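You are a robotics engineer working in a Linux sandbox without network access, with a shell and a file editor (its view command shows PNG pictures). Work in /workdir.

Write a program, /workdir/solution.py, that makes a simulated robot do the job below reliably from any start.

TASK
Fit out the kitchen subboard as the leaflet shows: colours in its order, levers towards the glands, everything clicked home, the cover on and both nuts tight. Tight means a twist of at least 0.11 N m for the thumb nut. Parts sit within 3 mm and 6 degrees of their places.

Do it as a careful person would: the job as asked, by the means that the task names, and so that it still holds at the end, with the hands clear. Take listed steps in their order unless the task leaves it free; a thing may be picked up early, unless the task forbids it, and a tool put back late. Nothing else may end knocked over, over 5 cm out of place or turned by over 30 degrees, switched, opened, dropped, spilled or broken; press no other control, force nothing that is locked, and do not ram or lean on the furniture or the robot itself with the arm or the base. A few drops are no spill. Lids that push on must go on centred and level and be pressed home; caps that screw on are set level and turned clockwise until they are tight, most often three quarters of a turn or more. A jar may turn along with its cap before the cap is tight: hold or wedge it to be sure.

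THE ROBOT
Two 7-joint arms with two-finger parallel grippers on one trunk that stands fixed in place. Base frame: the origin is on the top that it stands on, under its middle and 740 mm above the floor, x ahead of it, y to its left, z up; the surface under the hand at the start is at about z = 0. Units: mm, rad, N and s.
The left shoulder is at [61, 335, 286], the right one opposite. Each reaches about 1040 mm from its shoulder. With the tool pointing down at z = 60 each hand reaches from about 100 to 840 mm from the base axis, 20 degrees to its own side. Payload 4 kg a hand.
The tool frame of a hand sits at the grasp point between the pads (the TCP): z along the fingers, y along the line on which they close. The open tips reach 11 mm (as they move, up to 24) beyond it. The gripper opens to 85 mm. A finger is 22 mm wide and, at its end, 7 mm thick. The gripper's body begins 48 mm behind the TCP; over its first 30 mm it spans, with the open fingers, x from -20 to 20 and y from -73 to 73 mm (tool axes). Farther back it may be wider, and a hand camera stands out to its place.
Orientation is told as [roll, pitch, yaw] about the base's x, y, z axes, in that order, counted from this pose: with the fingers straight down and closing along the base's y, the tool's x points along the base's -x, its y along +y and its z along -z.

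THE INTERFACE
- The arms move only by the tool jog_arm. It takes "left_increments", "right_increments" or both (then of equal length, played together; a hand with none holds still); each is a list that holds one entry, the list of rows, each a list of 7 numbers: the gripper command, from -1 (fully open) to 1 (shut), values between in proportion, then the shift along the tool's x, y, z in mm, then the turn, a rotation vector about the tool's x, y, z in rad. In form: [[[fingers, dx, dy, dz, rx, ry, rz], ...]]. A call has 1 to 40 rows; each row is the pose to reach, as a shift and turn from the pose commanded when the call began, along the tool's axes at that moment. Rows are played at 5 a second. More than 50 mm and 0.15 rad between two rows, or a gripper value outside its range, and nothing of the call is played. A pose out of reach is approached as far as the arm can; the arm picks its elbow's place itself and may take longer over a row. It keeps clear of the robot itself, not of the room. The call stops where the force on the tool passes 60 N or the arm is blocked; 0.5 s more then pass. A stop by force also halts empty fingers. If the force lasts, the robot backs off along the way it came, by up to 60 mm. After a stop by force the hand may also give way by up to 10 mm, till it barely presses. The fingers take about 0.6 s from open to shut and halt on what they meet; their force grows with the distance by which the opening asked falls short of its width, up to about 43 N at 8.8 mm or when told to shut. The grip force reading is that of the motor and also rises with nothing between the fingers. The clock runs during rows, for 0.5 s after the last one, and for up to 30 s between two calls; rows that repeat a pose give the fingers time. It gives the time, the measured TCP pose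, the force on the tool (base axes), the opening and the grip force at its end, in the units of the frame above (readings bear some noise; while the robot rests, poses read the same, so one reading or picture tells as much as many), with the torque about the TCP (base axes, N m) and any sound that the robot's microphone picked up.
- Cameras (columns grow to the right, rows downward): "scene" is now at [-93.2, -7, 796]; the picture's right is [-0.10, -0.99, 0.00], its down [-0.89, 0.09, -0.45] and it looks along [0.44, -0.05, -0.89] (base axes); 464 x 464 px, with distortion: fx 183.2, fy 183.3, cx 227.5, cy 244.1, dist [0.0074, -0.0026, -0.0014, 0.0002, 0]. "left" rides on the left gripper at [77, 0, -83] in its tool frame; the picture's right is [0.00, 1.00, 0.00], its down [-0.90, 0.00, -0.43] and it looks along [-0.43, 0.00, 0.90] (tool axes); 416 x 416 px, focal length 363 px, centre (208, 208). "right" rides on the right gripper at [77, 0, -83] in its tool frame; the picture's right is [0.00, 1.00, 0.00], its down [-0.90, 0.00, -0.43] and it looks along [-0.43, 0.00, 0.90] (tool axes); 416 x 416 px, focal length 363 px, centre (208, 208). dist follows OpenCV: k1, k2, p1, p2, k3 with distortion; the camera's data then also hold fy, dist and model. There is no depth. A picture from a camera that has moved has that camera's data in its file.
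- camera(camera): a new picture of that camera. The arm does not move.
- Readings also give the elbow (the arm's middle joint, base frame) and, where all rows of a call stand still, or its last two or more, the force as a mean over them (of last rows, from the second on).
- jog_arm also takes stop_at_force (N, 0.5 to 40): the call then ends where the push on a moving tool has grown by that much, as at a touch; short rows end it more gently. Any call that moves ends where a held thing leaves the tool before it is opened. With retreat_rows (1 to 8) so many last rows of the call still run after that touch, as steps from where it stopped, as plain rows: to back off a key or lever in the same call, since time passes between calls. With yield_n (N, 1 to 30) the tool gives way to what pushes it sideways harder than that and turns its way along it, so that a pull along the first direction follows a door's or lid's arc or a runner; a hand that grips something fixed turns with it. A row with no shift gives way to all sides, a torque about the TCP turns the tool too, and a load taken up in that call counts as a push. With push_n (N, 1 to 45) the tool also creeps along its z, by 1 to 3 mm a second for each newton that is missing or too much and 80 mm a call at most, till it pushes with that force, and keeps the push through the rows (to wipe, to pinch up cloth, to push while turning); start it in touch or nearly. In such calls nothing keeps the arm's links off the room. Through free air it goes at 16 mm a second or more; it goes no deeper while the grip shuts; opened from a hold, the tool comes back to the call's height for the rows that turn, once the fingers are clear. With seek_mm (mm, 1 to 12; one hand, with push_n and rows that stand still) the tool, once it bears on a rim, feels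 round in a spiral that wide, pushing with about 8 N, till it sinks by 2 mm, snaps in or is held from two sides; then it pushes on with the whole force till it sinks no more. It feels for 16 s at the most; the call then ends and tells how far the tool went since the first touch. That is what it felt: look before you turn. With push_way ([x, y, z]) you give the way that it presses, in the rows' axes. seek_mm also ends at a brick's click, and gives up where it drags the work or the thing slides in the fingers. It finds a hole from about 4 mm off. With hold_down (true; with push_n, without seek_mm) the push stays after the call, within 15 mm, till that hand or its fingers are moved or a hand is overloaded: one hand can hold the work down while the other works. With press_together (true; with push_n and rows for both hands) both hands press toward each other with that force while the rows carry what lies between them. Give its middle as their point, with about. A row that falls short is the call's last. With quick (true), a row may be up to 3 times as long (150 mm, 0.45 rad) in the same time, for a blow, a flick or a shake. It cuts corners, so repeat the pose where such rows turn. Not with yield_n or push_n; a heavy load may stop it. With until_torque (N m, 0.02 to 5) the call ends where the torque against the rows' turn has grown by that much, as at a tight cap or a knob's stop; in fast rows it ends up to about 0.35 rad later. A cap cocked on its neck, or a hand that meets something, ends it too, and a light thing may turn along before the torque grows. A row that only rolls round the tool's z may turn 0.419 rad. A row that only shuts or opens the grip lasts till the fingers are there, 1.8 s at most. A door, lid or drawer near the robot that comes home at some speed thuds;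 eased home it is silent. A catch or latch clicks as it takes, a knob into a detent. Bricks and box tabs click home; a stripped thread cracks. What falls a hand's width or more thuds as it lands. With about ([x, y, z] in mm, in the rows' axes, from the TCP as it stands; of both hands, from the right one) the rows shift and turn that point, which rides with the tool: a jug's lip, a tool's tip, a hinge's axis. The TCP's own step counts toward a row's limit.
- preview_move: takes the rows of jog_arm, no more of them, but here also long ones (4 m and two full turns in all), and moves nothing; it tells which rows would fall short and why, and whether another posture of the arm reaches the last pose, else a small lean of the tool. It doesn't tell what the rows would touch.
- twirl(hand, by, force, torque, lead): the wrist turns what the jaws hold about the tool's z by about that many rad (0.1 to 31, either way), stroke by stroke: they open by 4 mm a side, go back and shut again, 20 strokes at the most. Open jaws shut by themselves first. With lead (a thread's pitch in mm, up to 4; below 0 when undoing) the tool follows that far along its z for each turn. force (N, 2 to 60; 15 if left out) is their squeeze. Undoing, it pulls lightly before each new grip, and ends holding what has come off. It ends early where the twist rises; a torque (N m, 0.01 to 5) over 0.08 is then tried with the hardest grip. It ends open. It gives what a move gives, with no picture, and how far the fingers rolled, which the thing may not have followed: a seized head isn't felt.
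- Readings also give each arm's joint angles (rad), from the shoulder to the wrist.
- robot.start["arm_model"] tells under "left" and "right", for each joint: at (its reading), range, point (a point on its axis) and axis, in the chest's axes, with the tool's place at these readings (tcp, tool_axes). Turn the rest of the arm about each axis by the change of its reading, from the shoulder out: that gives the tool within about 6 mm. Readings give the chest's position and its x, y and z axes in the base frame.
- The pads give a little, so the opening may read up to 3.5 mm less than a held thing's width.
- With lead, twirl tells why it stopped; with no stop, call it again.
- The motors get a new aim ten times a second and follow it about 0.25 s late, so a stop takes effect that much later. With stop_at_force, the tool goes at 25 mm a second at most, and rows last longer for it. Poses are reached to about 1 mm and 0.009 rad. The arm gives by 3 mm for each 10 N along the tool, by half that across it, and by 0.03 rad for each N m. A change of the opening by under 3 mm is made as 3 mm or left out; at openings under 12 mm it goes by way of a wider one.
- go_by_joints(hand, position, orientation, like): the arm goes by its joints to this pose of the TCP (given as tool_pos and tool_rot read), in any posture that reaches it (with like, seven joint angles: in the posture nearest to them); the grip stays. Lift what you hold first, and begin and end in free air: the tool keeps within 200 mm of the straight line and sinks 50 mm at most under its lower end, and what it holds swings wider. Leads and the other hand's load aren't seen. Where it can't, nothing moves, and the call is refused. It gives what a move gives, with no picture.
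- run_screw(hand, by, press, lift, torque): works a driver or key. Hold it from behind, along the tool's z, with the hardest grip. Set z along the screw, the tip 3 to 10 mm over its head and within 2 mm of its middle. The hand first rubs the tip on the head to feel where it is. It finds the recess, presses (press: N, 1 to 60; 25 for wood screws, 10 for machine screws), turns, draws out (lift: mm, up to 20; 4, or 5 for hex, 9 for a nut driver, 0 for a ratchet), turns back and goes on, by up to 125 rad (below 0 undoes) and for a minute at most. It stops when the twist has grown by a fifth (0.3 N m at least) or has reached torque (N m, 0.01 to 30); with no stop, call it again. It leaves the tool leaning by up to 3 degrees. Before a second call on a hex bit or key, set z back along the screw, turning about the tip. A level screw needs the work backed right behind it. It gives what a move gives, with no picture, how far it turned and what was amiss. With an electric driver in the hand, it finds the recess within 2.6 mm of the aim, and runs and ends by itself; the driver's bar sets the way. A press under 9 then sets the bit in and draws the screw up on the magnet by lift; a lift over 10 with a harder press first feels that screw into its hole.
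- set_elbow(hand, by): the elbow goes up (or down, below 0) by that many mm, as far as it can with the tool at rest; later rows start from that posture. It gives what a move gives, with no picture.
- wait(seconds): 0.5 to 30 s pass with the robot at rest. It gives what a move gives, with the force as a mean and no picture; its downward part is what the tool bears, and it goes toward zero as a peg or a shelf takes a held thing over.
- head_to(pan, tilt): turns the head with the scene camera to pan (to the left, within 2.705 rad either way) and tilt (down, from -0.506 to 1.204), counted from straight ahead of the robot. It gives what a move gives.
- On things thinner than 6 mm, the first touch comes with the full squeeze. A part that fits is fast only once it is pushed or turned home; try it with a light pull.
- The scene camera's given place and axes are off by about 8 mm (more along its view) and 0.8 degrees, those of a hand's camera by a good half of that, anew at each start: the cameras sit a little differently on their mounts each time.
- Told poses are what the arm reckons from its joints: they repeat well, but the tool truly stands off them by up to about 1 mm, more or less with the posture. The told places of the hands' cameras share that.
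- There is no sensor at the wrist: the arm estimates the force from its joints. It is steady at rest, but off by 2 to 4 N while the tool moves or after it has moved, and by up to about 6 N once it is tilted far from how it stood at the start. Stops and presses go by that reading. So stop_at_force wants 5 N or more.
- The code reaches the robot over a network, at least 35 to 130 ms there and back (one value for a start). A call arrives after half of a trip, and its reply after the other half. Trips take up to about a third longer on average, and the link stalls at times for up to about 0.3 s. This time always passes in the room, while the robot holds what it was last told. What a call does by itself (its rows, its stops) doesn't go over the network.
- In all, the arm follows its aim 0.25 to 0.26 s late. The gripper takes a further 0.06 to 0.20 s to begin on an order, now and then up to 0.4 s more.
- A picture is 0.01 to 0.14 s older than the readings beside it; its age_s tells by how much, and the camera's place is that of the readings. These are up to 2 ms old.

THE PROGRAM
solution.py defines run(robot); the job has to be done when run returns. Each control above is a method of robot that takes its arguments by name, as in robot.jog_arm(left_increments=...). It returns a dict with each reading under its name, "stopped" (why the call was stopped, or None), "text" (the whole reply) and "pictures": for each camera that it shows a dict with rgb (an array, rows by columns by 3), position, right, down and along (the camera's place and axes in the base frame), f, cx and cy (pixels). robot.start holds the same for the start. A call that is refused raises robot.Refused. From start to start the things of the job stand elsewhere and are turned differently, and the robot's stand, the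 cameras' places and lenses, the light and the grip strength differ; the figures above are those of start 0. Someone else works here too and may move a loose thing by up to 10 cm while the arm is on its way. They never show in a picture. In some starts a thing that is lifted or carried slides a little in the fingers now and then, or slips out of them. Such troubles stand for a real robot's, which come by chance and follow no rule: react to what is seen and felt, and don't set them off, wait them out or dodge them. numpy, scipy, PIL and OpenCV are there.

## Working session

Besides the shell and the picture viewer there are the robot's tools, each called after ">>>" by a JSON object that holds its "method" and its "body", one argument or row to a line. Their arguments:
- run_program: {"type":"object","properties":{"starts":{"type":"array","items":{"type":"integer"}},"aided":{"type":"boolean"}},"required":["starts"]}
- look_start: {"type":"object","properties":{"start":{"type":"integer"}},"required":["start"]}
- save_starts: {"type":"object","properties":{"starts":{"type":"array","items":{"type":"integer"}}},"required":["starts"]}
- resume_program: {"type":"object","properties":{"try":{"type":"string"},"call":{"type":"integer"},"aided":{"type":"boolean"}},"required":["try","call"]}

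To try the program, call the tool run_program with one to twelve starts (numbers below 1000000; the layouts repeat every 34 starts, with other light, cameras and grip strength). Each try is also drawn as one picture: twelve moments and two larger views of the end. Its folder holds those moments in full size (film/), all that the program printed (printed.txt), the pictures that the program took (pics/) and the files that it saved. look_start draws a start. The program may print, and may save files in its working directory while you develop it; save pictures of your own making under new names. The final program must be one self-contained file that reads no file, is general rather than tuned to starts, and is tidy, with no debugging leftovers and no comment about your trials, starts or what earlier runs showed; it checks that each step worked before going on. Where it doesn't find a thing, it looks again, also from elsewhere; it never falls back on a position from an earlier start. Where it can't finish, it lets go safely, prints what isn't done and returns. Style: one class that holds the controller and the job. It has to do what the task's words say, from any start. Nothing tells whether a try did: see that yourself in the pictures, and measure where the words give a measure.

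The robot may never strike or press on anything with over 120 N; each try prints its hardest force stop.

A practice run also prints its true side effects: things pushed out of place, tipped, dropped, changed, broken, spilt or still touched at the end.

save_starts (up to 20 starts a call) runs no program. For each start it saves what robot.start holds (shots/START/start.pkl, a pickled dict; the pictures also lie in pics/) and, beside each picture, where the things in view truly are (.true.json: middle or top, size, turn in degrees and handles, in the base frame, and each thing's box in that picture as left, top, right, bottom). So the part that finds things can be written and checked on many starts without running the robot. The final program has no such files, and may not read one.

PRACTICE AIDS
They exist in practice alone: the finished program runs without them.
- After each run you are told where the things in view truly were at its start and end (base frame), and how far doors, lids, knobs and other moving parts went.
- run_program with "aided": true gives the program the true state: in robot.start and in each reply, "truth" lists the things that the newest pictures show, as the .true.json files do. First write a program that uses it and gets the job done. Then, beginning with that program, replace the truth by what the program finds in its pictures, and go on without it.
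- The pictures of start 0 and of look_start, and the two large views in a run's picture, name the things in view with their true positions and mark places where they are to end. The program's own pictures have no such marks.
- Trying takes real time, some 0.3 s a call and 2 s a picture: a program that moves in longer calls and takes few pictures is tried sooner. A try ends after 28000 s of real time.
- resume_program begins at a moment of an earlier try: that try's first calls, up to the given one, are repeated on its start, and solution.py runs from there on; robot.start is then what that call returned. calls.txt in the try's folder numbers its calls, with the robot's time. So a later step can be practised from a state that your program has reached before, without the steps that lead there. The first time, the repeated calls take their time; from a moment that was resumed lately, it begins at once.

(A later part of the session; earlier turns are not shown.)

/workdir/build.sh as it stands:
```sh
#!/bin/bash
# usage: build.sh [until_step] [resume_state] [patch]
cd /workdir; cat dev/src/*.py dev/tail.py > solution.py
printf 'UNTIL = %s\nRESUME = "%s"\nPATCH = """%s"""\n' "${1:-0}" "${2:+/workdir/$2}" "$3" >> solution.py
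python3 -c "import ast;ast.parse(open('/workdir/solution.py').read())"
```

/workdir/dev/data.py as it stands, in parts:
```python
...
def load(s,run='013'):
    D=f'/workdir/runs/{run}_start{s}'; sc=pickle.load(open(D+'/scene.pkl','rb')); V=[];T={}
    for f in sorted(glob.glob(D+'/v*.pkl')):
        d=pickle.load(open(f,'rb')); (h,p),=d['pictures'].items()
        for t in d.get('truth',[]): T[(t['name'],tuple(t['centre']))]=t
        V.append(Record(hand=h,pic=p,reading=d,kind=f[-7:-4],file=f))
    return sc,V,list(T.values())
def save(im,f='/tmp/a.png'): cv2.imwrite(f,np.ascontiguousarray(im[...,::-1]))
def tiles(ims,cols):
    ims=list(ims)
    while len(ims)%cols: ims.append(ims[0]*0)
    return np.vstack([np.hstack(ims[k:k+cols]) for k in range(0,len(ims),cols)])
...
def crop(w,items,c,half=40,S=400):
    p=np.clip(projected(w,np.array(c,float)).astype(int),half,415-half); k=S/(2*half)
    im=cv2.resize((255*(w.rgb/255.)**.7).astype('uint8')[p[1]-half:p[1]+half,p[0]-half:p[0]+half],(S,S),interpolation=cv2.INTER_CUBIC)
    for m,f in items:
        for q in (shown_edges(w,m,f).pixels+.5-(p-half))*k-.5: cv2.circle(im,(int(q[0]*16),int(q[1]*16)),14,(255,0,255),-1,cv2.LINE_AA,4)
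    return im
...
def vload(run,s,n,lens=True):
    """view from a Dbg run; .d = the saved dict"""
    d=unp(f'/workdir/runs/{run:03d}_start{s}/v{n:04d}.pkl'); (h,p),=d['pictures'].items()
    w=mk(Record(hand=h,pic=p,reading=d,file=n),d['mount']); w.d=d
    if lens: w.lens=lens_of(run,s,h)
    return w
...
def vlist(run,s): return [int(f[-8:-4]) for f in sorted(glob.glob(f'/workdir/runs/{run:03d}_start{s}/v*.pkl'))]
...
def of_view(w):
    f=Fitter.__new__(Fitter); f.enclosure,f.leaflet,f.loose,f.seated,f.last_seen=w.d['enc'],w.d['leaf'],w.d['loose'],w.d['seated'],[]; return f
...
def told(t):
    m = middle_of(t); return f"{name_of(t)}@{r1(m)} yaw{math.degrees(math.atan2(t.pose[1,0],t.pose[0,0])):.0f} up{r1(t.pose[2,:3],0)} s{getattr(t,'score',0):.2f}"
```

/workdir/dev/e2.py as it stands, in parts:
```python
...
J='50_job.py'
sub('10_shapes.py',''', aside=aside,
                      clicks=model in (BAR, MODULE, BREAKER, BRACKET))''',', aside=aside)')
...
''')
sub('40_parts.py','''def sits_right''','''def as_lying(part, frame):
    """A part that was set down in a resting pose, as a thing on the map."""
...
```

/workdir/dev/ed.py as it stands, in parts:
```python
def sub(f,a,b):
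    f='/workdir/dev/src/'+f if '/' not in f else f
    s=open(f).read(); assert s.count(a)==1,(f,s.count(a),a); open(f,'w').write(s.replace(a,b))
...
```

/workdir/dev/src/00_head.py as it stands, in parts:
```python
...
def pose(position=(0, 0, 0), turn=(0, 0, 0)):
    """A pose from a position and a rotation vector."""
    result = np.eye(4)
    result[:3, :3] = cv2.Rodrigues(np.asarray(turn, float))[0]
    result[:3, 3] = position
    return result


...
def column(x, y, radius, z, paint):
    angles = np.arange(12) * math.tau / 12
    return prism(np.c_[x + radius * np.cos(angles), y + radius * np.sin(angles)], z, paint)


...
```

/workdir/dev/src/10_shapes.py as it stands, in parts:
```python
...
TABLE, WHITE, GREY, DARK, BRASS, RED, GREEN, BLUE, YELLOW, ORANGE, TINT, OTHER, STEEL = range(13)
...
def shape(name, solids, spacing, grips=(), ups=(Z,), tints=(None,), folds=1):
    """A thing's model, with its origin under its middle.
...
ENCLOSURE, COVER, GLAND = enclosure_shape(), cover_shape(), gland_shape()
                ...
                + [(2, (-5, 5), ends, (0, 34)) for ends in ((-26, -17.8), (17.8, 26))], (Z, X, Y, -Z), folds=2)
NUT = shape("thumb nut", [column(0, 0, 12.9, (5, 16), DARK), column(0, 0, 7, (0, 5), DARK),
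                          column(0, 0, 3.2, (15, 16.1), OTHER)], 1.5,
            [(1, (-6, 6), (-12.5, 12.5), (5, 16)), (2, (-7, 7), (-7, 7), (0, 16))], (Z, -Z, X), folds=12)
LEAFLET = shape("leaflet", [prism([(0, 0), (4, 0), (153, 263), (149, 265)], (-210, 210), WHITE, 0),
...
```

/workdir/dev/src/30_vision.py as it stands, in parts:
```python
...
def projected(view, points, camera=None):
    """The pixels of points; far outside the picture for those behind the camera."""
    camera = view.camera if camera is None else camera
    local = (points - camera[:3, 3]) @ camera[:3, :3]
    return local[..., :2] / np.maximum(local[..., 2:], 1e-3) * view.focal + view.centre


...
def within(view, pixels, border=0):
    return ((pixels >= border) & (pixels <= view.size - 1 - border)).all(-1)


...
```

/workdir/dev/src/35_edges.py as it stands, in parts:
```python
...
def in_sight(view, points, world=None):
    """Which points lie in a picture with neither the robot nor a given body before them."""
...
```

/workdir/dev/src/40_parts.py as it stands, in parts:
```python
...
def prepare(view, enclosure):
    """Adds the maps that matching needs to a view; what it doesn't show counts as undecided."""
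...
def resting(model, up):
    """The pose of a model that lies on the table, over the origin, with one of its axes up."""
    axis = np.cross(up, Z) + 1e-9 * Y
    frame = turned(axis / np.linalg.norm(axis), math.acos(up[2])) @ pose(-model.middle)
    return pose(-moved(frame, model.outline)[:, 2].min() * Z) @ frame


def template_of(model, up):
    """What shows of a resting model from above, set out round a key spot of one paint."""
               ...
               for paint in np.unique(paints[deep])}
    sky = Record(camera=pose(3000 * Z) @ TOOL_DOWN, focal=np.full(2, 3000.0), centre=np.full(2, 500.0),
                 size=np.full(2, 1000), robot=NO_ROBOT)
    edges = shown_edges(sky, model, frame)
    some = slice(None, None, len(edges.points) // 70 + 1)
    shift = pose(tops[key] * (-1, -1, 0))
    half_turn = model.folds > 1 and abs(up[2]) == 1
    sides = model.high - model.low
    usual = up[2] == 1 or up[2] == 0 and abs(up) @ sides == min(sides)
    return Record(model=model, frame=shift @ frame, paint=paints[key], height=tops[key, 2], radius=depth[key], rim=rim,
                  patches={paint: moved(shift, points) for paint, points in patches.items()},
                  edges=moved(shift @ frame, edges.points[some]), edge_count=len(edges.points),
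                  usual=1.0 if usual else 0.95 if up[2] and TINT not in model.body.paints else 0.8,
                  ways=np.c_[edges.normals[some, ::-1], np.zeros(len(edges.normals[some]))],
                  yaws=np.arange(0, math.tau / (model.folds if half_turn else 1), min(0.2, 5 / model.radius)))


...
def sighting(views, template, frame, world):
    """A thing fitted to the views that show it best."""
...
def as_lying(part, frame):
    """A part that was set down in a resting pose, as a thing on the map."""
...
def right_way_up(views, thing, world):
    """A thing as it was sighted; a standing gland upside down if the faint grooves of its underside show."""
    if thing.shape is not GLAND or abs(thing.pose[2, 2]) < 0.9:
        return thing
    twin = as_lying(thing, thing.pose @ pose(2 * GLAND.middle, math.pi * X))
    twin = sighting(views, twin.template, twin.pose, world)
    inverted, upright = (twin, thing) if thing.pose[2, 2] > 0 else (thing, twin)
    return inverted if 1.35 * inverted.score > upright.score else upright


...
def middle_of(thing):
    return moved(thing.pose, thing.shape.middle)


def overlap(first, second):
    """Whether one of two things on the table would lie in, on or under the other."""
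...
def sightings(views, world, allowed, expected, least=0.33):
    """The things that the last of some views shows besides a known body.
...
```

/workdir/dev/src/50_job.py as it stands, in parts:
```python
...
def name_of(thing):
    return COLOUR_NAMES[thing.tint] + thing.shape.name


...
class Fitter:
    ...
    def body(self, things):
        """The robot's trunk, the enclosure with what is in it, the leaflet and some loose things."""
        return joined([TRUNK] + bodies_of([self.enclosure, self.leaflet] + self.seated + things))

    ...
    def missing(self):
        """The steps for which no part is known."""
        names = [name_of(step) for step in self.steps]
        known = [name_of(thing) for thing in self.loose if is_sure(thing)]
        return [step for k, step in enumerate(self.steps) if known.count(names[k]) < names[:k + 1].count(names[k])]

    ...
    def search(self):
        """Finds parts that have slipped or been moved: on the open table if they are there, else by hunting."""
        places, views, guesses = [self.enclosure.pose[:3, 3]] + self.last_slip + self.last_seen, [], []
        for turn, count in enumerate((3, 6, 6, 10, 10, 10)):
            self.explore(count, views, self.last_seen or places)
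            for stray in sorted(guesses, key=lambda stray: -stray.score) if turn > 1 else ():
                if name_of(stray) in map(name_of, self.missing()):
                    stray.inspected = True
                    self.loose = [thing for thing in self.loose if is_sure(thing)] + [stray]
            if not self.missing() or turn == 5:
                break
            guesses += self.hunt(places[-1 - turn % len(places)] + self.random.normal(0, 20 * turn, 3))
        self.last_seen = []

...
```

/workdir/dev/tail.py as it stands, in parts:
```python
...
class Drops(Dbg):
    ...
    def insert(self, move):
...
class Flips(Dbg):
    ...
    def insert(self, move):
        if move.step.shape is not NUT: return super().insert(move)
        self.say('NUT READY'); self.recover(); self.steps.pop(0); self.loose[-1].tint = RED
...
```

View /tmp/a.png

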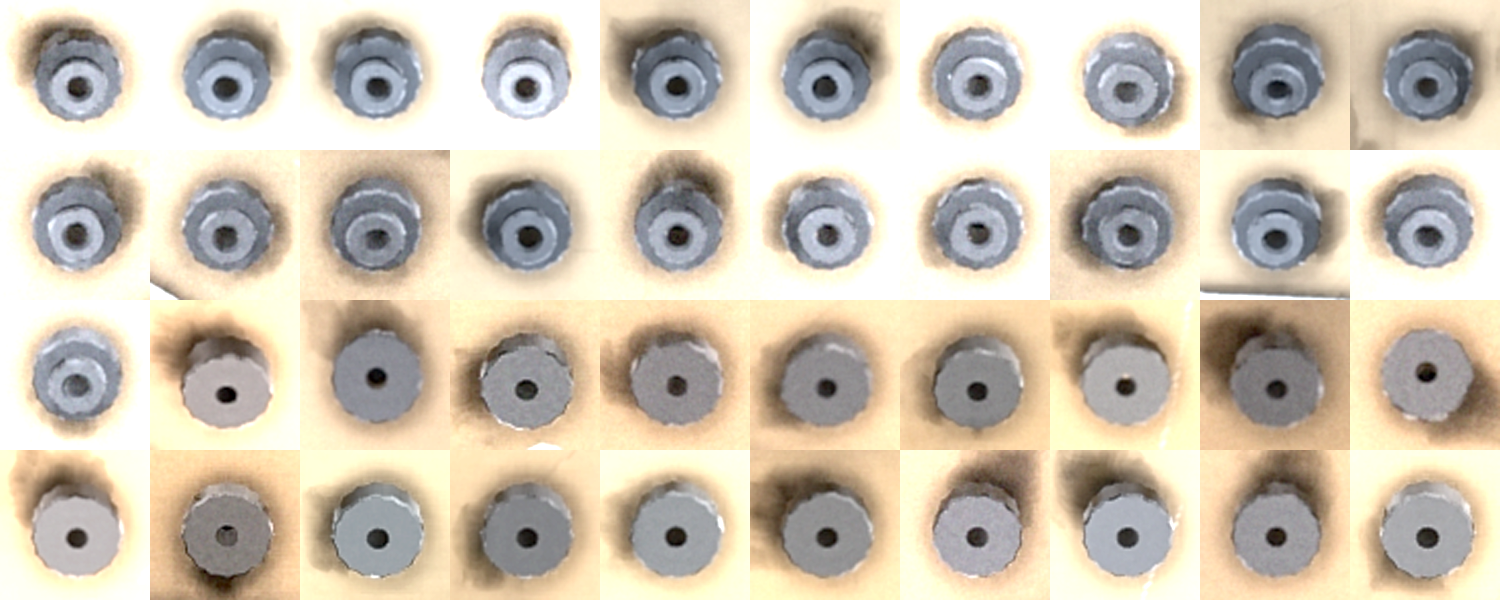

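```bash
cd /workdir; export OMP_NUM_THREADS=1; cat > dev/t_nut2.py <<'EOF'
import sys,re; sys.path.insert(0,'/workdir/dev')
from data import *
rows=pickle.load(open('/tmp/nut.pk','rb'))
for boss,h,hole in ((7,5,0),(7,5,1),(7.5,5,1),(8,5,1),(8.5,5,1),(8,6,1),(8,4,1),(8,7,1)):
    so=[column(0,0,12.9,(h,16),DARK),column(0,0,boss,(0,h),DARK),column(0,0,3.2,(-0.1 if hole else 15,16.1),OTHER)]
    M=shape('thumb nut',so,1.5,[],(Z,X,-Z),folds=12); T=[template_of(M,Z),template_of(M,-Z)]; out=[]
    for r in rows:
        R=[sighting([r.w],t,pose(r.c*(1,1,0))@resting(M,u),r.world).score for t,u in zip(T,(Z,-Z))]
        out.append((r.id.startswith('25/46') and r.fl,*R))
    o=np.array(out,float); inv=o[o[:,0]==1]; up=o[o[:,0]==0]
    print(boss,h,hole,'inv: down',np.percentile(inv[:,2],[0,50]),'ratio',np.percentile(inv[:,1]/inv[:,2],[50,90,100]),'| up: up',np.percentile(up[:,1],[0,50]),'ratio',np.percentile(up[:,1]/up[:,2],[0,10,50]))
EOF
python3 dev/t_nut2.py; cat dev/src/45_grasps.py
```

```text
7 5 0 inv: down [0.35 0.44] ratio [0.97 1.08 1.09] | up: up [0.41 0.54] ratio [1.39 1.59 1.83]
7 5 1 inv: down [0.36 0.45] ratio [0.92 1.02 1.11] | up: up [0.4  0.54] ratio [1.49 1.66 1.89]
7.5 5 1 inv: down [0.39 0.45] ratio [0.88 0.95 1.11] | up: up [0.4  0.54] ratio [1.48 1.65 1.9 ]
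8 5 1 inv: down [0.44 0.5 ] ratio [0.81 0.9  0.93] | up: up [0.4  0.54] ratio [1.48 1.65 1.9 ]
8.5 5 1 inv: down [0.39 0.44] ratio [0.89 0.99 1.06] | up: up [0.4  0.54] ratio [1.47 1.66 1.86]
8 6 1 inv: down [0.44 0.49] ratio [0.79 0.98 1.01] | up: up [0.43 0.55] ratio [1.5  1.81 2.03]
8 4 1 inv: down [0.41 0.47] ratio [0.88 1.04 1.06] | up: up [0.39 0.53] ratio [1.46 1.57 1.73]
8 7 1 inv: down [0.42 0.48] ratio [0.85 1.06 1.17] | up: up [0.44 0.55] ratio [1.52 1.89 2.29]
# ---------------------------------------------------------------------------------------- grasps

HOVER_HEIGHT, TRAVEL_HEIGHT, RELEASE_HEIGHT = 105.0, 90.0, 2.0
MOST_TILT, MOST_SEATING_TILT = math.radians(64), math.radians(31)


def grasps_of(model):
    """All ways to pinch a model: tool poses in its frame, the widths held, and costs for poor holds."""
    angles = np.radians(np.r_[np.arange(0, 360, 7.5), grid([0, 90, 180, 270], [-3, 3]).sum(1)])
    offsets, depths = grid((0, -2, 2, -4.5, 4.5, -8, 8, -14, 14, -20, 20), (6, 7.5, 9, 11, 13.5, 16.5, 22, 30)).T
    poses, widths, costs = [], [], []
    for (axis, limits), angle in itertools.product(model.grips, angles):
        sides, centre = np.ptp(limits, axis=1), limits.mean(1)
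        width, tip = sides[axis], tip_reach(sides[axis])
        frame = pose(centre)
        frame[:3, :3] = np.roll(np.eye(3), axis - 1, 0)
        frame = frame @ turned(Y, angle)
        shares = [[0] if k == axis else np.linspace(-0.475, 0.475, 20) for k in range(3)]
        across, _, along = (grid(*shares) * sides @ frame[:3, :3]).T
        under = abs(across - offsets[:, None]) < 11
        ends = np.where(under, along, 1000).min(1) + depths
        touched = under & (along < ends[:, None]) & (along > ends[:, None] - 37)
        areas = touched.mean(1) * sides.prod() / width
        tools = frame @ np.array([pose((offset, 0, end - tip)) for offset, end in zip(offsets, ends)])
        probes = np.vstack([grid((-11, 0, 11), (-width / 2 - 5, width / 2 + 5), [tip]), grid((-20, 0, 20), [0], [-48])])
        probes = probes @ tools[:, :3, :3].transpose(0, 2, 1) + tools[:, None, :3, 3]
        clear = gaps(model.body, probes.reshape(-1, 3), 3).reshape(len(tools), -1).min(1) > 1.4
        lever = abs(touched @ across / (touched.sum(1) + 1e-6) - (model.middle - centre) @ frame[:3, 0])
        cost = 900 / (areas + 1) + 0.12 * lever + 0.25 * abs(offsets) + 0.06 * width
        good = clear & (areas > 26)
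        for turn, flip in itertools.product(model.symmetries[:(model.folds + 1) // 2], (0, math.pi)):
            poses.append(turn @ tools[good] @ turned(Z, flip))
            widths.append(np.full(good.sum(), round(width)))
            costs.append(cost[good])
    return Record(poses=np.concatenate(poses), widths=np.concatenate(widths), costs=np.concatenate(costs))


GRASPS = {model.name: grasps_of(model) for model in KINDS}


def rough_grasps(thing):
    """Ways to pinch a thing across its corners, just as it lies. It will turn in the fingers."""
    model, rows = thing.shape, []
    points = grid(*(np.linspace(low, high, 11) for low, high in zip(model.low, model.high)))
    points = np.vstack([points[gaps(model.body, points, 1) < 0.1], model.outline])
    offsets, depths = grid(np.linspace(-1, 1, 9) * min(model.radius, 36), (5, 8, 12, 18)).T
    for lean_x, lean_y, yaw in grid((-0.4, -0.2, 0, 0.2, 0.4), (-0.4, 0, 0.4), np.arange(24) * math.tau / 24):
        frame = inverse(thing.pose) @ pose(middle_of(thing), yaw * Z) @ pose(turn=(lean_x, lean_y, 0)) @ TOOL_DOWN
        across, closing, along = moved(inverse(frame), points).T
        under = abs(across - offsets[:, None]) < 11
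        ends = np.where(under, along, 1000).min(1) + depths
        highs, lows, upper_highs, upper_lows = (
            np.where(under & (along < ends[:, None] - back), side * closing, -1000).max(1)
            for back in (0, 3) for side in (1, -1))
        widths, wedges = highs + lows, highs + lows - upper_highs - upper_lows
        costs = 5 * wedges + 0.4 * abs(offsets) + 60 / depths + 0.2 * widths + 20 * (1 - abs(frame[:3, 1]).max())
        for k in np.nonzero((widths > 7) & (widths < 68) & (wedges < 3))[0]:
            place = (offsets[k], (highs[k] - lows[k]) / 2, ends[k] - tip_reach(0.7 * widths[k]))
            rows.append((frame @ pose(place), math.ceil(widths[k]), costs[k]))
    return Record(**dict(zip(("poses", "widths", "costs"), map(np.array, zip(*rows)))))


def some_of(grasps, index):
    return Record(**{name: values[index] for name, values in vars(grasps).items()})


def only(grasp, width, cost=0.0):
    return Record(poses=grasp[None], widths=np.array([width]), costs=np.array([cost]))


def tilts_over_table(frame, grasps):
    """How far the tool leans in each grasp of a thing; infinite where the hand would meet the table."""
    tools = frame @ grasps.poses
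    tilts = np.arccos(np.clip(-tools[:, 2, 2], -1, 1))
    for width in np.unique(grasps.widths):
        some = np.nonzero((grasps.widths == width) & (tilts < MOST_TILT))[0]
        lowest = (tools[some, 2, :3] @ hand_model(int(width)).sparse.T).min(1) + tools[some, 2, 3]
        tilts[some[lowest < 1.1]] = np.inf
    return np.where(tilts < MOST_TILT, tilts, np.inf)


def way_out(start, back, points):
    """Poses that lead a hand back along its fingers, and then up till all its points may hover."""
    behind = start @ pose(-back * Z)
    return [start, behind, pose(max(HOVER_HEIGHT - moved(behind, points)[:, 2].min(), 0) * Z) @ behind]


def clearance(scene, tools, opening, load=None):
    """The least gap between a scene and a hand at some poses; below zero if it or its load touches."""
    hand, least = hand_model(round(opening)), 6.0
    for tool in tools:
        least = min(least, gaps(scene.body, moved(tool, hand.points), 6).min())
        if least > 0:
            local = moved(inverse(tool), scene.points)
            near = (abs(local[:, :2]) < 110).all(1) & (local[:, 2] < 35)
            least = min(least, (gaps(hand.body, local[near], 18) - scene.margins[near]).min(initial=6))
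        if least > 0 and load is not None and gaps(scene.bare, moved(tool, load), 1).min() < -1.5:
            least = -1
        if least <= 0:
            break
    return least


def is_cramped(scene, tool, width):
    """A quick test: whether the corners of a shut hand's fingers already touch a scene."""
    return gaps(scene.body, moved(tool, hand_model(round(width)).corners), 1).min() <= 0


def is_snug(model, grasp, width):
    """Whether a hand would touch a thing anywhere but with its pads, as it shuts on it."""
    return gaps(model.body, moved(grasp, hand_model(round(width) + 5).points), 2).min() < 1.2


def clear_way(hand, scene, ways, opening, load=None):
    """The first of some ways that an arm can follow without touching, and the gap along it."""
    for way in ways:
        tools = way[:1] + [tool for leg in zip(way, way[1:]) for tool in between(*leg, 24)]
        if roomy(hand, np.array(tools), scene.around[hand]).all():
            if (gap := clearance(scene, tools, opening, load)) > 0:
                return way, gap
    return None, 0


def access(hand, scene, model, frame, grasp, width, step=None):
    """How a hand gets to and from a thing's pose, empty and loaded; None if it can't.

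    With a step, the pose is that step's seat.
    """
    tool, load = frame @ grasp, moved(inverse(grasp), model.outline)
    if clearance(scene, [tool], width) <= 0:
        return None
    points = np.vstack([hand_model(round(width)).sparse, load])
    if step:
        entry = pose(step.aside * frame[:3, 0] * np.sign(frame[:3, 0] @ scene.rail) + step.entry * Z) @ tool
        loaded, gap = clear_way(hand, scene, [[tool] + way_out(entry, 0, points)], width)
    else:
        ways = (way_out(pose(6 * Z) @ tool, back, points) for back in (0, 45, 110))
        loaded, gap = clear_way(hand, scene, ways, width, load)
    for spare, cost in ((7, 0),) if step else ((16, 0), (11, 1), (7.5, 3)):
        ways = (way_out(tool, back, hand_model(round(width)).sparse) for back in (45, 110))
        empty, room = clear_way(hand, scene, ways, width + spare) if loaded else (None, 0)
        if empty:
            return Record(frame=frame, tool=tool, opening=width + spare, empty=empty, loaded=loaded,
                          cost=cost + 6 * math.exp(-min(gap, room) / 1.5))
    return None
```

```bash
cd /workdir; export OMP_NUM_THREADS=1; cat > /tmp/e1.py <<'EOF'
from ed import *
sub('10_shapes','''NUT = shape("thumb nut", [column(0, 0, 12.9, (5, 16), DARK), column(0, 0, 7, (0, 5), DARK),
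                          column(0, 0, 3.2, (15, 16.1), OTHER)], 1.5,
            [(1, (-6, 6), (-12.5, 12.5), (5, 16)), (2, (-7, 7), (-7, 7), (0, 16))], (Z, -Z, X), folds=12)''',
'''NUT = shape("thumb nut", [column(0, 0, 12.9, (5, 16), DARK), column(0, 0, 8, (0, 5), DARK),
                          column(0, 0, 3.2, (-0.1, 16.1), OTHER)], 1.5,
            [(1, (-6, 6), (-12.5, 12.5), (5, 16)), (2, (-7, 7), (-7, 7), (0, 16))], (Z, X, -Z), folds=12)''')
sub('40_parts','''    """A thing as it was sighted; a standing gland upside down if the faint grooves of its underside show."""
    if thing.shape is not GLAND or abs(thing.pose[2, 2]) < 0.9:
        return thing
    twin = as_lying(thing, thing.pose @ pose(2 * GLAND.middle, math.pi * X))
    twin = sighting(views, twin.template, twin.pose, world)
    inverted, upright = (twin, thing) if thing.pose[2, 2] > 0 else (thing, twin)
    return inverted if 1.35 * inverted.score > upright.score else upright''',
'''    """A thing as it was sighted; a standing gland or nut upside down if the faint edges of its underside show."""
    faintness = {GLAND.name: 1.35, NUT.name: 1.2}.get(thing.shape.name)
    if not faintness or abs(thing.pose[2, 2]) < 0.9:
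        return thing
    twin = as_lying(thing, thing.pose @ pose(2 * thing.shape.middle, math.pi * X))
    twin = sighting(views, twin.template, twin.pose, world)
    inverted, upright = (twin, thing) if thing.pose[2, 2] > 0 else (thing, twin)
    return inverted if faintness * inverted.score > upright.score else upright''')
sub('50_job','''                if name_of(stray) in map(name_of, self.missing()):
                    stray.inspected = True''','''                taken = any(other.stray and overlap(stray, other) for other in self.loose)
                if not taken and name_of(stray) in map(name_of, self.missing()):
                    stray.inspected = True''')
EOF
cat dev/ed.py; PYTHONPATH=/workdir/dev python3 /tmp/e1.py; cat dev/src/42_strays.py
```

```text
def sub(f,a,b):
    f='/workdir/dev/src/'+f if '/' not in f else f
    s=open(f).read(); assert s.count(a)==1,(f,s.count(a),a); open(f,'w').write(s.replace(a,b))
def body(f,start,end,new):
    f='/workdir/dev/src/'+f
    s=open(f).read(); assert s.count(start)==1,(s.count(start),start); i=s.index(start); j=s.index(end,i+1) if end else len(s); open(f,'w').write(s[:i]+new+s[j:])
# ------------------------------------------------------------------------- parts that lie askew

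CELL, CELLS, LAYERS = 3, 134, 44


def from_above(view, corner, paints, world):
    """A view laid flat on the table, a pixel to the mm.

    For each pixel: its sharp edge as a vector of twice the angle, how well it agrees with a plain face
    of one of some paints, and how high its ray meets a known body.
    """
    steps = np.arange(-200, CELL * CELLS + 200)
    points = corner + grid(steps, steps, [0]).reshape(len(steps), len(steps), 3)
    pixels = np.float32(projected(view, points))
    depth = looked_up(np.minimum(view.robot, depth_map(view, world, -1)), pixels)
    known = view.camera[2, 3] * (1 - depth / np.linalg.norm(points - view.camera[:3, 3], axis=2))
    image = cv2.GaussianBlur(cv2.remap(view.colours, pixels, None, cv2.INTER_CUBIC), (0, 0), 0.6)
    dx, dy = (cv2.Sobel(image, cv2.CV_32F, k, 1 - k, scale=1 / 8) / (image[..., :1] + 30) for k in (0, 1))
    edges = ((dx + 1j * dy) ** 2).sum(2)
    strength = np.sqrt(abs(edges))
    sharp = np.clip((strength - cv2.morphologyEx(strength, cv2.MORPH_OPEN, np.ones((4, 4)))) / 0.035 - 0.15, 0, 1)
    edges *= sharp / (abs(edges) + 1e-9)
    plain = looked_up(np.max([view.chances[paint] for paint in paints], 0), pixels) * (1 - cv2.blur(sharp, (3, 3)))
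    return np.float32(np.dstack([edges.real, edges.imag, plain, np.where(within(view, pixels, 2), known, 1000)]))


def volumes_of(views, corner, paints, world):
    """For each cell of a box on the table, how well the views agree on an edge of each direction, then on
    a plain face of one of some paints, and last whether the cell is free; from 0 to 6."""
    flats, layers = [from_above(view, corner, paints, world) for view in views], []
    turns = np.exp(-1j * math.tau * np.arange(EDGE_BINS) / EDGE_BINS)
    for level in np.arange(0, CELL * LAYERS, CELL / 2):
        total, count = 0, 0.3
        for view, flat in zip(views, flats):
            scale = view.camera[2, 3] / max(view.camera[2, 3] - level, 1)
            shift = (1 - scale) * (view.camera[1::-1, 3] - corner[1::-1]) + 200
            layer = cv2.warpAffine(flat, np.c_[scale * np.eye(2), shift], (CELL * CELLS,) * 2,
                                   flags=cv2.WARP_INVERSE_MAP | cv2.INTER_LINEAR, borderValue=(0, 0, 0, 1000))
            seen = layer[..., 3:] < level + 4
            total, count = total + layer[..., :3] * seen, count + seen
        mean = np.float32(total / np.maximum(count, 2.5))
        channels = [mean[..., :2] @ np.float32([turn.real, -turn.imag]) / 0.45 - 0.6 for turn in turns]
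        layers.append([cv2.dilate(channel, np.ones((5, 5)))[::CELL, ::CELL] for channel in channels]
                      + [1.5 * mean[::CELL, ::CELL, 2] ** 2])
    volumes = maximum_filter1d(np.array(layers), 5, 0)[::2].transpose(1, 2, 3, 0)
    cells = corner + CELL * grid(np.arange(CELLS), np.arange(CELLS), np.arange(LAYERS))
    room = np.concatenate([gaps(world, some, 5) for some in np.array_split(cells, 40)])
    volumes = np.vstack([volumes.reshape(len(volumes), -1) * np.where(room > 3.5, 1, 0.3 * (room > -2)), room > -2])
    return np.uint8(6 * np.clip(volumes, 0, 1) + 0.5)


def leaning_ups(model):
    """The directions in a model that may point up when it lies askew."""
    if model is NUT:
        return [np.array([math.sin(angle), 0, math.cos(angle)]) for angle in np.linspace(0, math.pi, 13)]
    if model is COVER:
        return [turned(axis, 0.7)[2, :3] for axis in grid(*[np.linspace(-1, 1, 21)] * 2, [0])
                if np.linalg.norm(axis) <= 1 and tuple(axis[:2]) >= (0, 0)]
    slopes = np.tan(np.arange(-4, 5) * min(math.pi / 16, 11 / model.radius))
    faces = [(0, 1), (0, -1), (1, 1), (2, 1)] + [(1, -1), (2, -1)] * (model.folds == 1)
    return [side * np.roll(up, turn) / np.linalg.norm(up) for turn, side in faces for up in grid(slopes, slopes, [1])
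            if turn or model.folds == 1 or tuple(up[:2]) >= (0, 0)]


def stray_guesses(views, middle, model, tint, world):
    """Scores and poses of any tilt and height at which a model matches some views near a place, best first."""
    corner = (middle - CELL * CELLS / 2) * (1, 1, 0)
    paints = {WHITE} if model.radius > 50 else {tint if paint == TINT else paint for paint in model.body.paints}
    volumes = volumes_of(views, corner, paints - {OTHER, STEEL}, world)
    strides, guesses = np.array([CELLS * LAYERS, LAYERS, 1]), []
    margin = math.ceil(2 * model.radius / CELL + 1) * strides.sum()
    volumes, size = np.pad(volumes, ((0, 0), (margin, margin))), volumes.shape[1]
    for up in leaning_ups(model):
        template = template_of(model, up)
        some = np.linspace(0, len(template.edges) - 1, 28).astype(int)
        faces = np.resize(max(template.patches.values(), key=len, default=template.edges), (8, 3))
        outline = moved(template.frame, 0.9 * (model.outline - model.middle) + model.middle)
        feet = outline[(outline @ grid((-1, 1), (-1, 1), [-2]).T).argmax(0)]
        points = np.vstack([template.edges[some], faces, feet])
        levels = np.tile(np.arange(LAYERS) * CELL < CELL * LAYERS - points[:, 2].max(), CELLS ** 2)
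        for yaw in template.yaws:
            turn = turned(Z, yaw)
            bins = edge_bin(moved(turn, template.ways[some])[:, 1::-1] * (-1, 1))
            starts = margin + np.int64(np.round(moved(turn, points) / CELL)) @ strides
            scores = np.zeros(size, np.uint8)
            for channel, start in zip([*bins, *[-2] * 8, *[-1] * 4], starts):
                scores += volumes[channel, start:start + size]
            scores *= levels
            best = scores.argmax()
            place = corner + CELL * np.array(np.unravel_index(best, (CELLS, CELLS, LAYERS)))
            guesses.append((scores[best] / 240, pose(place) @ turn @ template.frame))
    return sorted(guesses, key=lambda guess: -guess[0])


def is_refuted(views, thing, world):
    """Whether several views have a thing's place in sight and don't show it lying so."""
    points = moved(thing.pose, thing.shape.outline)
    views = [view for view in views if in_sight(view, points, world).mean() > 0.6]
    return len(views) > 2 and likeness(views, thing.template, thing.pose, world)[0] < 0.15


def strays_in(views, middle, part, world):
    """The poses of any tilt and height in which a part may lie near a place, the likeliest first."""
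    model, tried, things = part.shape, [], []

    def distinct(frame, other):
        return (math.dist(moved(frame, model.middle), moved(other, model.middle)) > 12
                or min(apart(frame @ turn, other)[1] for turn in model.symmetries) > 0.35)

    for promise, frame in stray_guesses(views, middle, model, part.tint, world)[:1500]:
        if len(tried) < 60 and all(distinct(frame, other) for other in tried):
            tried.append(frame)
            frame = fitted(views, model, frame, (5, 3.5, 2.5, 1.5, 1), TUMBLED, world)
            gap = gaps(world, moved(frame, np.vstack([model.edges[0], model.body.centres])), 12).min()
            template = template_of(model, frame[2, :3])
            score, tint = likeness(views, template, frame, world)
            score *= promise * (1 if tint in (None, part.tint) else 0.6)
            score *= math.exp(-(max(abs(gap) - 1.2 - model.radius / 60, 0) / 3) ** 2)
            score *= np.mean(gaps(world, moved(frame, model.body.centres), 1) > -1)
            things.append(Record(shape=model, tint=part.tint, template=template, pose=frame, score=score,
                                 inspected=score > 0.25, stray=True))
    return sorted(things, key=lambda thing: -thing.score)

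Traceback (most recent call last):
  File "/tmp/e1.py", line 2, in <module>
    sub('10_shapes','''NUT = shape("thumb nut", [column(0, 0, 12.9, (5, 16), DARK), column(0, 0, 7, (0, 5), DARK),
    ~~~^^^^^^^^^^^^^^^^^^^^^^^^^^^^^^^^^^^^^^^^^^^^^^^^^^^^^^^^^^^^^^^^^^^^^^^^^^^^^^^^^^^^^^^^^^^^^^^^^^^^^^^^^^^
  File "/workdir/dev/ed.py", line 3, in sub
    s=open(f).read(); assert s.count(a)==1,(f,s.count(a),a); open(f,'w').write(s.replace(a,b))
      ~~~~^^^
FileNotFoundError: [Errno 2] No such file or directory: '/workdir/dev/src/10_shapes'
```

```bash
cd /workdir; grep -n -E "SEARCH|FOUND|hunt|TROUBLE|FLIP|PICK|inspect" runs/025_start41/log.txt | cut -c1-330
```

```text
46:  inspect yellow breaker@[340.3, 479.4, 38.0] yaw-73 up[0.0, -0.0, 1.0] s0.37
83:FLIP failed no flip
84:FLIP failed no flip
85:FLIP failed no flip
86:FLIP 59
87: PICK left thumb nut@[271.5, -100.7, 8.0] yaw31 up[0.0, 0.0, 1.0] s0.52 w25 tilt 37>52 cost 138 open 41 to [436.0, -160.0, 15.0]
107:FLIP failed no flip
108:FLIP 74
109: PICK right thumb nut@[365.2, -115.5, 7.8] yaw-0 up[-0.0, 0.0, 1.0] s0.49 w25 tilt 30>60 cost 134 open 41 to [504.0, -272.0, 15.0]
132:FLIP failed no flip
133:FLIPPED 92
134:SEARCH call 92 ['gland', 'gland', 'gland', 'gland', 'thumb nut', 'thumb nut'] []
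147:  hunt [327.0, 100.0, -0.0] cpu 92
158:  hunted [] weak [] cpu 118
173:  hunt [329.0, 90.0, 7.0] cpu 138
184:  hunted [] weak ['thumb nut@[330.4, 227.3, 23.1] yaw-27 up[1.0, 0.0, -0.0] s0.13', 'thumb nut@[330.4, 227.3, 23.1] yaw-27 up[1.0, 0.0, -0.0] s0.13'] cpu 162
201:FOUND 25 views ['gland@[447.4, -26.3, 9.9] yaw63 up[-0.0, -0.0, 1.0] s0.62', 'gland@[122.4, 134.9, 9.9] yaw45 up[-0.0, -0.0, -1.0] s0.50', 'gland@[178.1, 183.5, 9.8] yaw27 up[0.0, -0.0, 1.0] s0.57', 'gland@[455.0, 136.1, 9.6] yaw67 up[-0.0, -0.0, 1.0] s0.61', 'thumb nut@[330.4, 227.3, 23.1] yaw-27 up[1.0, 0.0, -0.0] s0.13 ST
203:TROUBLE no way to take hold of the thumb nut was found
204:SEARCH call 150 ['thumb nut'] [[330.0, 227.0, 23.0]]
211:  hunt [330.0, 227.0, 23.0] cpu 251
222:  hunted ['thumb nut@[330.4, 227.3, 23.1] yaw-27 up[1.0, 0.0, -0.0] s0.13'] weak ['thumb nut@[347.8, -16.1, 14.8] yaw15 up[1.0, 0.0, -0.0] s0.15'] cpu 272
234:FOUND 13 views ['thumb nut@[508.8, -279.3, 12.9] yaw-56 up[1.0, 0.0, -0.0] s0.43', 'thumb nut@[427.4, -162.0, 12.9] yaw175 up[1.0, -0.0, -0.0] s0.36'] missing []
236:TROUBLE no way to take hold of the thumb nut was found
237:SEARCH call 177 ['thumb nut'] [[330.0, 227.0, 23.0]]
238:  inspect thumb nut@[427.4, -162.0, 12.9] yaw175 up[1.0, -0.0, -0.0] s0.36
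243:FOUND 2 views [] missing []
245: PICK right gland@[454.7, 135.3, 9.6] yaw68 up[-0.0, -0.0, 1.0] s0.63 w11 tilt 0>0 cost 7 open 27 SEAT
285: PICK right gland@[178.6, 183.8, 9.5] yaw27 up[-0.0, 0.0, 1.0] s0.66 w11 tilt 0>0 cost 5 open 27 SEAT
319: PICK right gland@[123.5, 135.4, 9.9] yaw46 up[-0.0, 0.0, 1.0] s0.57 w11 tilt 0>0 cost 5 open 27 SEAT
355: PICK right gland@[448.1, -26.7, 9.9] yaw62 up[-0.0, -0.0, 1.0] s0.65 w11 tilt 8>7 cost 11 open 27 SEAT
389: PICK right thumb nut@[508.8, -279.3, 12.9] yaw-56 up[1.0, 0.0, -0.0] s0.43 w25 tilt 45>45 cost 45 open 41 to [347.0, -120.0, 2.0]
410: PICK right thumb nut@[347.4, -119.7, 8.0] yaw120 up[0.0, 0.0, 1.0] s1.00 w25 tilt 3>3 cost 9 open 41 SEAT
431: PICK left thumb nut@[427.4, -161.6, 12.8] yaw5 up[1.0, -0.0, 0.0] s0.43 w25 tilt 45>45 cost 49 open 41 to [267.0, -120.0, 2.0]
456: PICK left thumb nut@[267.4, -119.9, 8.0] yaw0 up[0.0, 0.0, 1.0] s1.00 w25 tilt 0>0 cost 9 open 41 SEAT
```

```bash
cd /workdir; export OMP_NUM_THREADS=1; sed -i "s/sub('10_shapes'/sub('10_shapes.py'/; s/sub('40_parts'/sub('40_parts.py'/; s/sub('50_job'/sub('50_job.py'/" /tmp/e1.py; PYTHONPATH=/workdir/dev python3 /tmp/e1.py; cat > dev/t_nut3.py <<'EOF'
import sys,re; sys.path.insert(0,'/workdir/dev')
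from data import *
ims=[]
for c in ([508.8,-279.3,12.9],[427.4,-162,12.9]):
  c=np.array(c)
  for n in vlist(25,41):
    if not 92<n<182: continue
    w=vload(25,41,n)
    if not within(w,projected(w,c),12): continue
    f=of_view(w); prepare(w,f.enclosure.pose); world=f.body([t for t in f.loose if math.dist(middle_of(t),c)>15 and not t.stray])
    if not in_sight(w,c[None],world)[0]: continue
    d=math.dist(w.camera[:3,3],c)
    F=sightings([w],world,lambda p:np.linalg.norm(p-c,axis=1)<40,[],0.15)
    print(n,round(d),round((w.camera[2,3])/d,2),[told(t) for t in F]); ims.append(crop(w,[(t.shape,t.pose) for t in F[:0]],c,int(26*363/d),150))
save(tiles(ims,8))
EOF
python3 dev/t_nut3.py
```

```text
100 535 0.77 ['thumb nut@[510.8, -280.4, 12.9] yaw152 up[1.0, 0.0, -0.0] s0.31']
117 422 1.02 ['thumb nut@[509.8, -278.5, 12.9] yaw-45 up[1.0, 0.0, -0.0] s0.29']
177 432 1.0 ['thumb nut@[508.7, -279.3, 12.9] yaw-49 up[1.0, 0.0, -0.0] s0.42']
100 458 0.9 ['thumb nut@[427.7, -160.3, 12.9] yaw177 up[1.0, -0.0, -0.0] s0.29']
108 514 0.49 []
124 429 1.0 ['gland@[425.4, -161.5, 10.0] yaw88 up[0.0, -0.0, 1.0] s0.26']
130 487 0.58 []
168 449 0.96 ['thumb nut@[426.7, -161.6, 12.9] yaw-179 up[1.0, -0.0, -0.0] s0.32']
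177 455 0.95 ['thumb nut@[422.6, -163.4, 12.9] yaw-10 up[1.0, -0.0, -0.0] s0.24']
179 213 1.06 ['thumb nut@[426.8, -162.0, 12.9] yaw16 up[1.0, -0.0, 0.0] s0.34']
181 213 0.94 ['thumb nut@[427.9, -161.0, 12.9] yaw-5 up[1.0, 0.0, 0.0] s0.35']
```

View /tmp/a.png

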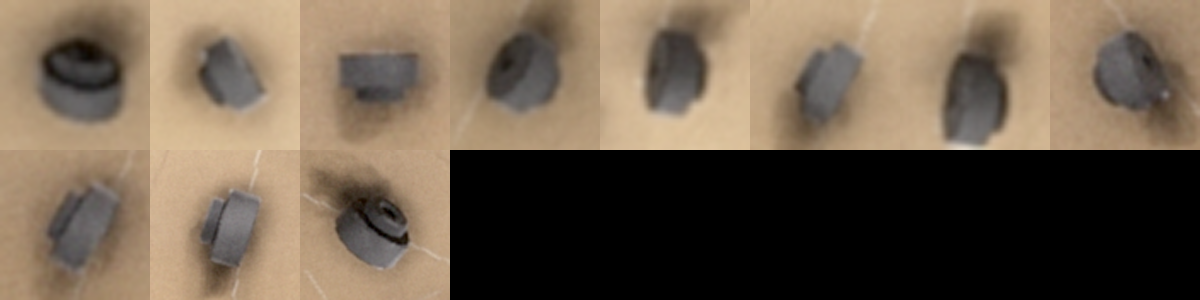

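```bash
cd /workdir; sed -n 1,135p dev/src/35_edges.py
```

```text
OPPONENTS = np.float32([[1, 1, 1], [3, -3, 0], [1.2, 1.2, -2.4]]) / 3
EDGE_BINS = 8
NO_ROBOT = np.full((1, 1), np.inf)
# How readily a fitted pose may shift along and turn about three axes.
ON_TABLE = np.array([10, 10, 0.1, 0.0005, 0.0005, 0.2])
TUMBLED = np.array([10, 10, 10, 0.2, 0.2, 0.2])
SEATED = np.array([1, 1, 1, 0.02, 0.02, 0.02])
HELD_FAST = np.array([0.03, 1, 0.15, 0.001, 0.001, 0.001])
SLIDING = np.array([1, 1, 0.15, 0.001, 0.001, 0.03])
NEARLY_KNOWN = np.array([0.3, 0.3, 0.05, 0.0003, 0.0003, 0.001])


def depth_map(view, body, margin):
    """The distance to a body at each pixel, in steps of four pixels."""
    columns, rows = (np.arange(1.5, side, 4) for side in view.size)
    rays = rays_through(view, grid(rows, columns)[:, ::-1])
    depth = np.float32(cast(body, view.camera[:3, 3], rays, margin)[0]).reshape(len(rows), -1)
    return cv2.resize(depth, tuple(view.size.tolist()), interpolation=cv2.INTER_NEAREST)


def gradients(view):
    """How clear an edge runs through each pixel, from 0 to 1, and twice the angle of its normal."""
    image = cv2.GaussianBlur(view.colours, (0, 0), 0.7)
    dx, dy = (cv2.Sobel(image, cv2.CV_32F, k, 1 - k, scale=1 / 8) for k in (1, 0))
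    xx, xy, yy = (dx * dx).sum(2), (dx * dy).sum(2), (dy * dy).sum(2)
    strength = np.sqrt(np.hypot(xx - yy, 2 * xy)) / (image[..., 0] + 30)
    return np.clip((strength - 0.012) / 0.05, 0, 1), np.arctan2(2 * xy, xx - yy)


def edge_responses(view, spread):
    """For each edge direction, how well an edge of it shows within some pixels; from 0 to 1."""
    strength, double = gradients(view)
    disc = cv2.getStructuringElement(cv2.MORPH_ELLIPSE, (2 * spread + 1,) * 2)
    return np.dstack([cv2.dilate(strength * np.maximum(np.cos(double - math.tau * k / EDGE_BINS), 0) ** 2, disc)
                      for k in range(EDGE_BINS)])


def edge_bin(normals):
    return np.round(np.arctan2(normals[..., 1], normals[..., 0]) * EDGE_BINS / math.pi).astype(int) % EDGE_BINS


def in_sight(view, points, world=None):
    """Which points lie in a picture with neither the robot nor a given body before them."""
    pixels, rays = projected(view, points), points - view.camera[:3, 3]
    ranges = np.linalg.norm(rays, axis=1)
    seen = within(view, pixels, 4) & (ranges < looked_up(view.robot, pixels))
    if world is not None:
        rays = rays[seen] / ranges[seen, None]
        seen[seen] = cast(world, view.camera[:3, 3], rays, 1.0)[0] > ranges[seen] - 4
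    return seen


def shown_edges(view, model, frame, world=None):
    """The points of a model that make edges in a view, with their pixels and the edges' normals."""
    camera = inverse(frame) @ view.camera
    points, ways = model.edges
    rays = points - camera[:3, 3]
    ranges = np.linalg.norm(rays, axis=1)
    seen = cast(model.body, camera[:3, 3], rays / ranges[:, None], -0.02)[0] > ranges - 0.3
    seen[seen] = in_sight(view, moved(frame, points[seen]), world)
    points, ways, pixels = points[seen], ways[seen], projected(view, points[seen], camera)
    along = projected(view, points + ways, camera) - pixels
    lengths = np.linalg.norm(along, axis=1)
    normals = along[:, ::-1] * (-1, 1) / (lengths[:, None] + 1e-9)
    rays = [rays_through(view, pixels + 0.2 * side * normals, camera) for side in SIDES]
    (near, paint, facing), (far, other_paint, other_facing) = (cast(model.body, camera[:3, 3], ray) for ray in rays)
    step = abs(((rays[0] * near[:, None] - rays[1] * far[:, None]) * facing).sum(1))
    shown = (paint != other_paint) | ((facing * other_facing).sum(1) < 0.8) | (step > 1.5) | model.photographed
    shown &= lengths * ranges[seen] > 0.35 * view.focal[0]
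    outward = (far > 1e5).astype(int) - (near > 1e5)
    return Record(points=points[shown], ways=ways[shown], pixels=pixels[shown], normals=normals[shown],
                  outward=outward[shown])


def matched_edges(view, model, frame, radius, world=None):
    """A model's edges in a view, each with the place and weight of the nearest edge of the picture."""
    edges = shown_edges(view, model, frame, world)
    if not len(edges.points):
        edges.offsets = edges.lines = edges.weights = np.zeros(0)
        return edges
    steps = np.arange(-radius - 1, radius + 1.01, 0.25)
    across = edges.pixels[:, None] + steps[:, None] * edges.normals[:, None]
    along = edges.normals[:, None, ::-1] * (-1, 1)
    before, middle, after = (cv2.remap(view.colours, np.float32(across + k * along), None, cv2.INTER_CUBIC)
                             for k in (-1.5, 0, 1.5))
    profile = (before + middle + after) / 3
    slope = np.linalg.norm(profile[:, 4:] - profile[:, :-4], axis=2)
    aslant = np.linalg.norm(after - before, axis=2)[:, 2:-2] / 3
    contrast = (slope - aslant) / (profile[:, 2:-2, 0] + 30)
    steps = steps[2:-2]
    peaks = (slope[:, 1:-1] >= slope[:, :-2]) & (slope[:, 1:-1] > slope[:, 2:])
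    merit = peaks * np.sqrt(np.clip(contrast[:, 1:-1], 0, 0.4)) * np.exp(-(steps[1:-1] / radius) ** 2)
    best, rows = merit.argmax(1) + 1, np.arange(len(merit))
    left, top, right = (slope[rows, best + k] for k in (-1, 0, 1))
    edges.offsets = steps[best] + np.clip((left - right) / np.minimum(left - 2 * top + right, -1e-6), -1, 1) / 8
    edges.lines = (edges.pixels * edges.normals).sum(1) + edges.offsets
    edges.weights = (merit.max(1) > 0) * np.clip((contrast[rows, best] - 0.02) / 0.08, 0, 1)
    return edges


def edge_errors(view, edges, frame, centre):
    """The errors of matched edges in pixels, and their slopes as the model and as the camera move."""
    points = moved(frame, edges.points)
    local = moved(inverse(view.camera), points)
    errors = (projected(view, points) * edges.normals).sum(1) - edges.lines
    flat = edges.normals * view.focal / local[:, 2:]
    slope = np.c_[flat, -(flat * local[:, :2]).sum(1) / local[:, 2]]
    outer = slope @ view.camera[:3, :3].T
    return errors, np.c_[outer, np.cross(points - centre, outer)], -np.c_[slope, np.cross(local, slope)]


def robust_step(errors, slopes, weights, scale, spread, so_far):
    """The change that best cancels errors, heedless of outliers and within an expected spread."""
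    step, prior = np.zeros(len(spread)), 1 / np.square(spread)
    for _ in range(4):
        trust = weights / (1 + ((errors + slopes @ step) / scale) ** 2)
        step = -np.linalg.solve(slopes.T @ (slopes * trust[:, None]) + np.diag(prior),
                                slopes.T @ (trust * errors) + prior * so_far)
    return step


def nudged(frame, centre, step):
    """A pose shifted, and turned about a point."""
    return pose(centre + step[:3], step[3:]) @ pose(-centre) @ frame


def fitted(views, model, frame, reaches=(3.5, 2, 1.2, 0.6), spread=ON_TABLE, world=None, axes=np.eye(3)):
    """The pose that lays a model's edges on those of the pictures, sought within shrinking reaches.

    spread: how readily it may shift along and turn about the given axes.
    """
    basis, so_far = np.kron(np.eye(2), axes), np.zeros(6)
    for reach in reaches:
        centre, parts = moved(frame, model.middle), []
        for view in views:
```

```bash
cd /workdir; export OMP_NUM_THREADS=1; cat > /tmp/e2.py <<'EOF'
from ed import *
sub('40_parts.py','''    usual = up[2] == 1 or up[2] == 0 and abs(up) @ sides == min(sides)''','''    usual = model is NUT or up[2] == 1 or up[2] == 0 and abs(up) @ sides == min(sides)''')
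EOF
PYTHONPATH=/workdir/dev python3 /tmp/e2.py; sed -i 's/\[told(t) for t in F\]/[(told(t),r1(t.pose[:2,2])) for t in F]/' dev/t_nut3.py; python3 dev/t_nut3.py; cat dev/t_all.py
```

```text
100 535 0.77 [('thumb nut@[510.8, -280.4, 12.9] yaw152 up[1.0, 0.0, -0.0] s0.39', [-0.6, 0.8])]
117 422 1.02 [('thumb nut@[509.8, -278.5, 12.9] yaw-45 up[1.0, 0.0, -0.0] s0.37', [0.6, -0.8])]
177 432 1.0 [('thumb nut@[508.7, -279.3, 12.9] yaw-49 up[1.0, 0.0, -0.0] s0.53', [0.5, -0.9])]
100 458 0.9 [('thumb nut@[427.7, -160.3, 12.9] yaw177 up[1.0, -0.0, -0.0] s0.36', [-1.0, -0.0])]
108 514 0.49 []
124 429 1.0 [('gland@[425.4, -161.5, 10.0] yaw88 up[0.0, -0.0, 1.0] s0.26', [-0.0, -0.0])]
130 487 0.58 []
168 449 0.96 [('thumb nut@[426.7, -161.6, 12.9] yaw-179 up[1.0, -0.0, -0.0] s0.41', [-1.0, -0.1])]
177 455 0.95 [('thumb nut@[422.6, -163.4, 12.9] yaw-10 up[1.0, -0.0, -0.0] s0.30', [1.0, -0.1])]
179 213 1.06 [('thumb nut@[426.8, -162.0, 12.9] yaw16 up[1.0, -0.0, 0.0] s0.43', [-1.0, -0.0])]
181 213 0.94 [('thumb nut@[427.9, -161.0, 12.9] yaw-5 up[1.0, 0.0, 0.0] s0.43', [-1.0, 0.1])]
from data import *
from collections import Counter
for s in map(int,sys.argv[1:]):
    enc,leaf,W,T=scene(s); t0=time.time()
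    ws=[w for w in W if in_sight(w,moved(leaf,LEAFLET.outline)).mean()>.15]
    leaf=fitted(ws,LEAFLET,best_nearby(ws,LEAFLET,leaf,np.arange(-24,25,2),np.radians(np.arange(-4,4.1,.5))),(6,4,2))
    for w in W: prepare(w,enc)
    fixed=joined([placed(enc,ENCLOSURE.body),placed(leaf,LEAFLET.body),TRUNK])
    def allowed(p):
        l=moved(inverse(enc),p); k=moved(inverse(leaf),p)
        return (abs(l[:,0])<700)&(l[:,1]>-400)&(l[:,1]<470)&((abs(l[:,0])>140)|(abs(l[:,1])>90))&((abs(k[:,0])>210)|(k[:,1]<0)|(k[:,1]>193))
    t1=time.time(); A=sightings(W,fixed,allowed,.2); t2=time.time()
    print('start',s,len(A),round(t1-t0),round(t2-t1))
    out=[]
    for a in sorted(A,key=lambda a:(a.shape.name,-a.score)):
        c=moved(a.pose,a.shape.middle); tt=[t for t in T if math.dist(t['centre'],c)<12]
        ok='' if tt and NAMES.get(tt[0]['name'],(0,0))[0] is a.shape and NAMES[tt[0]['name']][1]==a.tint else ('?' if not tt else '!!'+tt[0]['name'])
        out.append(f"{a.shape.name[:5]}{a.tint or ''}{'' if a.pose[2,2]>.9 else 'xyz'[abs(a.pose[2,:3]).argmax()]}:{a.score:.2f}{ok}"+(f"[{math.dist(tt[0]['centre'],c):.1f}]" if tt and math.dist(tt[0]['centre'],c)>1.5 else '')+(str(c.round()) if a.score<.4 else ''))
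    print('  ',' '.join(out)); print('   missed',[(t['name'],t['centre']) for t in T if t['name'] in NAMES and not any(math.dist(t['centre'],moved(a.pose,a.shape.middle))<12 for a in A)],flush=True)
    pickle.dump((enc,leaf,[(a.shape.name,a.tint,a.pose,a.score) for a in A]),open('/workdir/dev/layout%d.pk'%s,'wb'))
```

```bash
cd /workdir; export OMP_NUM_THREADS=1; cp -r dev/src dev/src_bak4; ./build.sh 0 '' drops; du -sh runs; df -h /workdir | tail -1
```

```text
53G	runs
/dev/vda        252G   57G   25G  70% /
```

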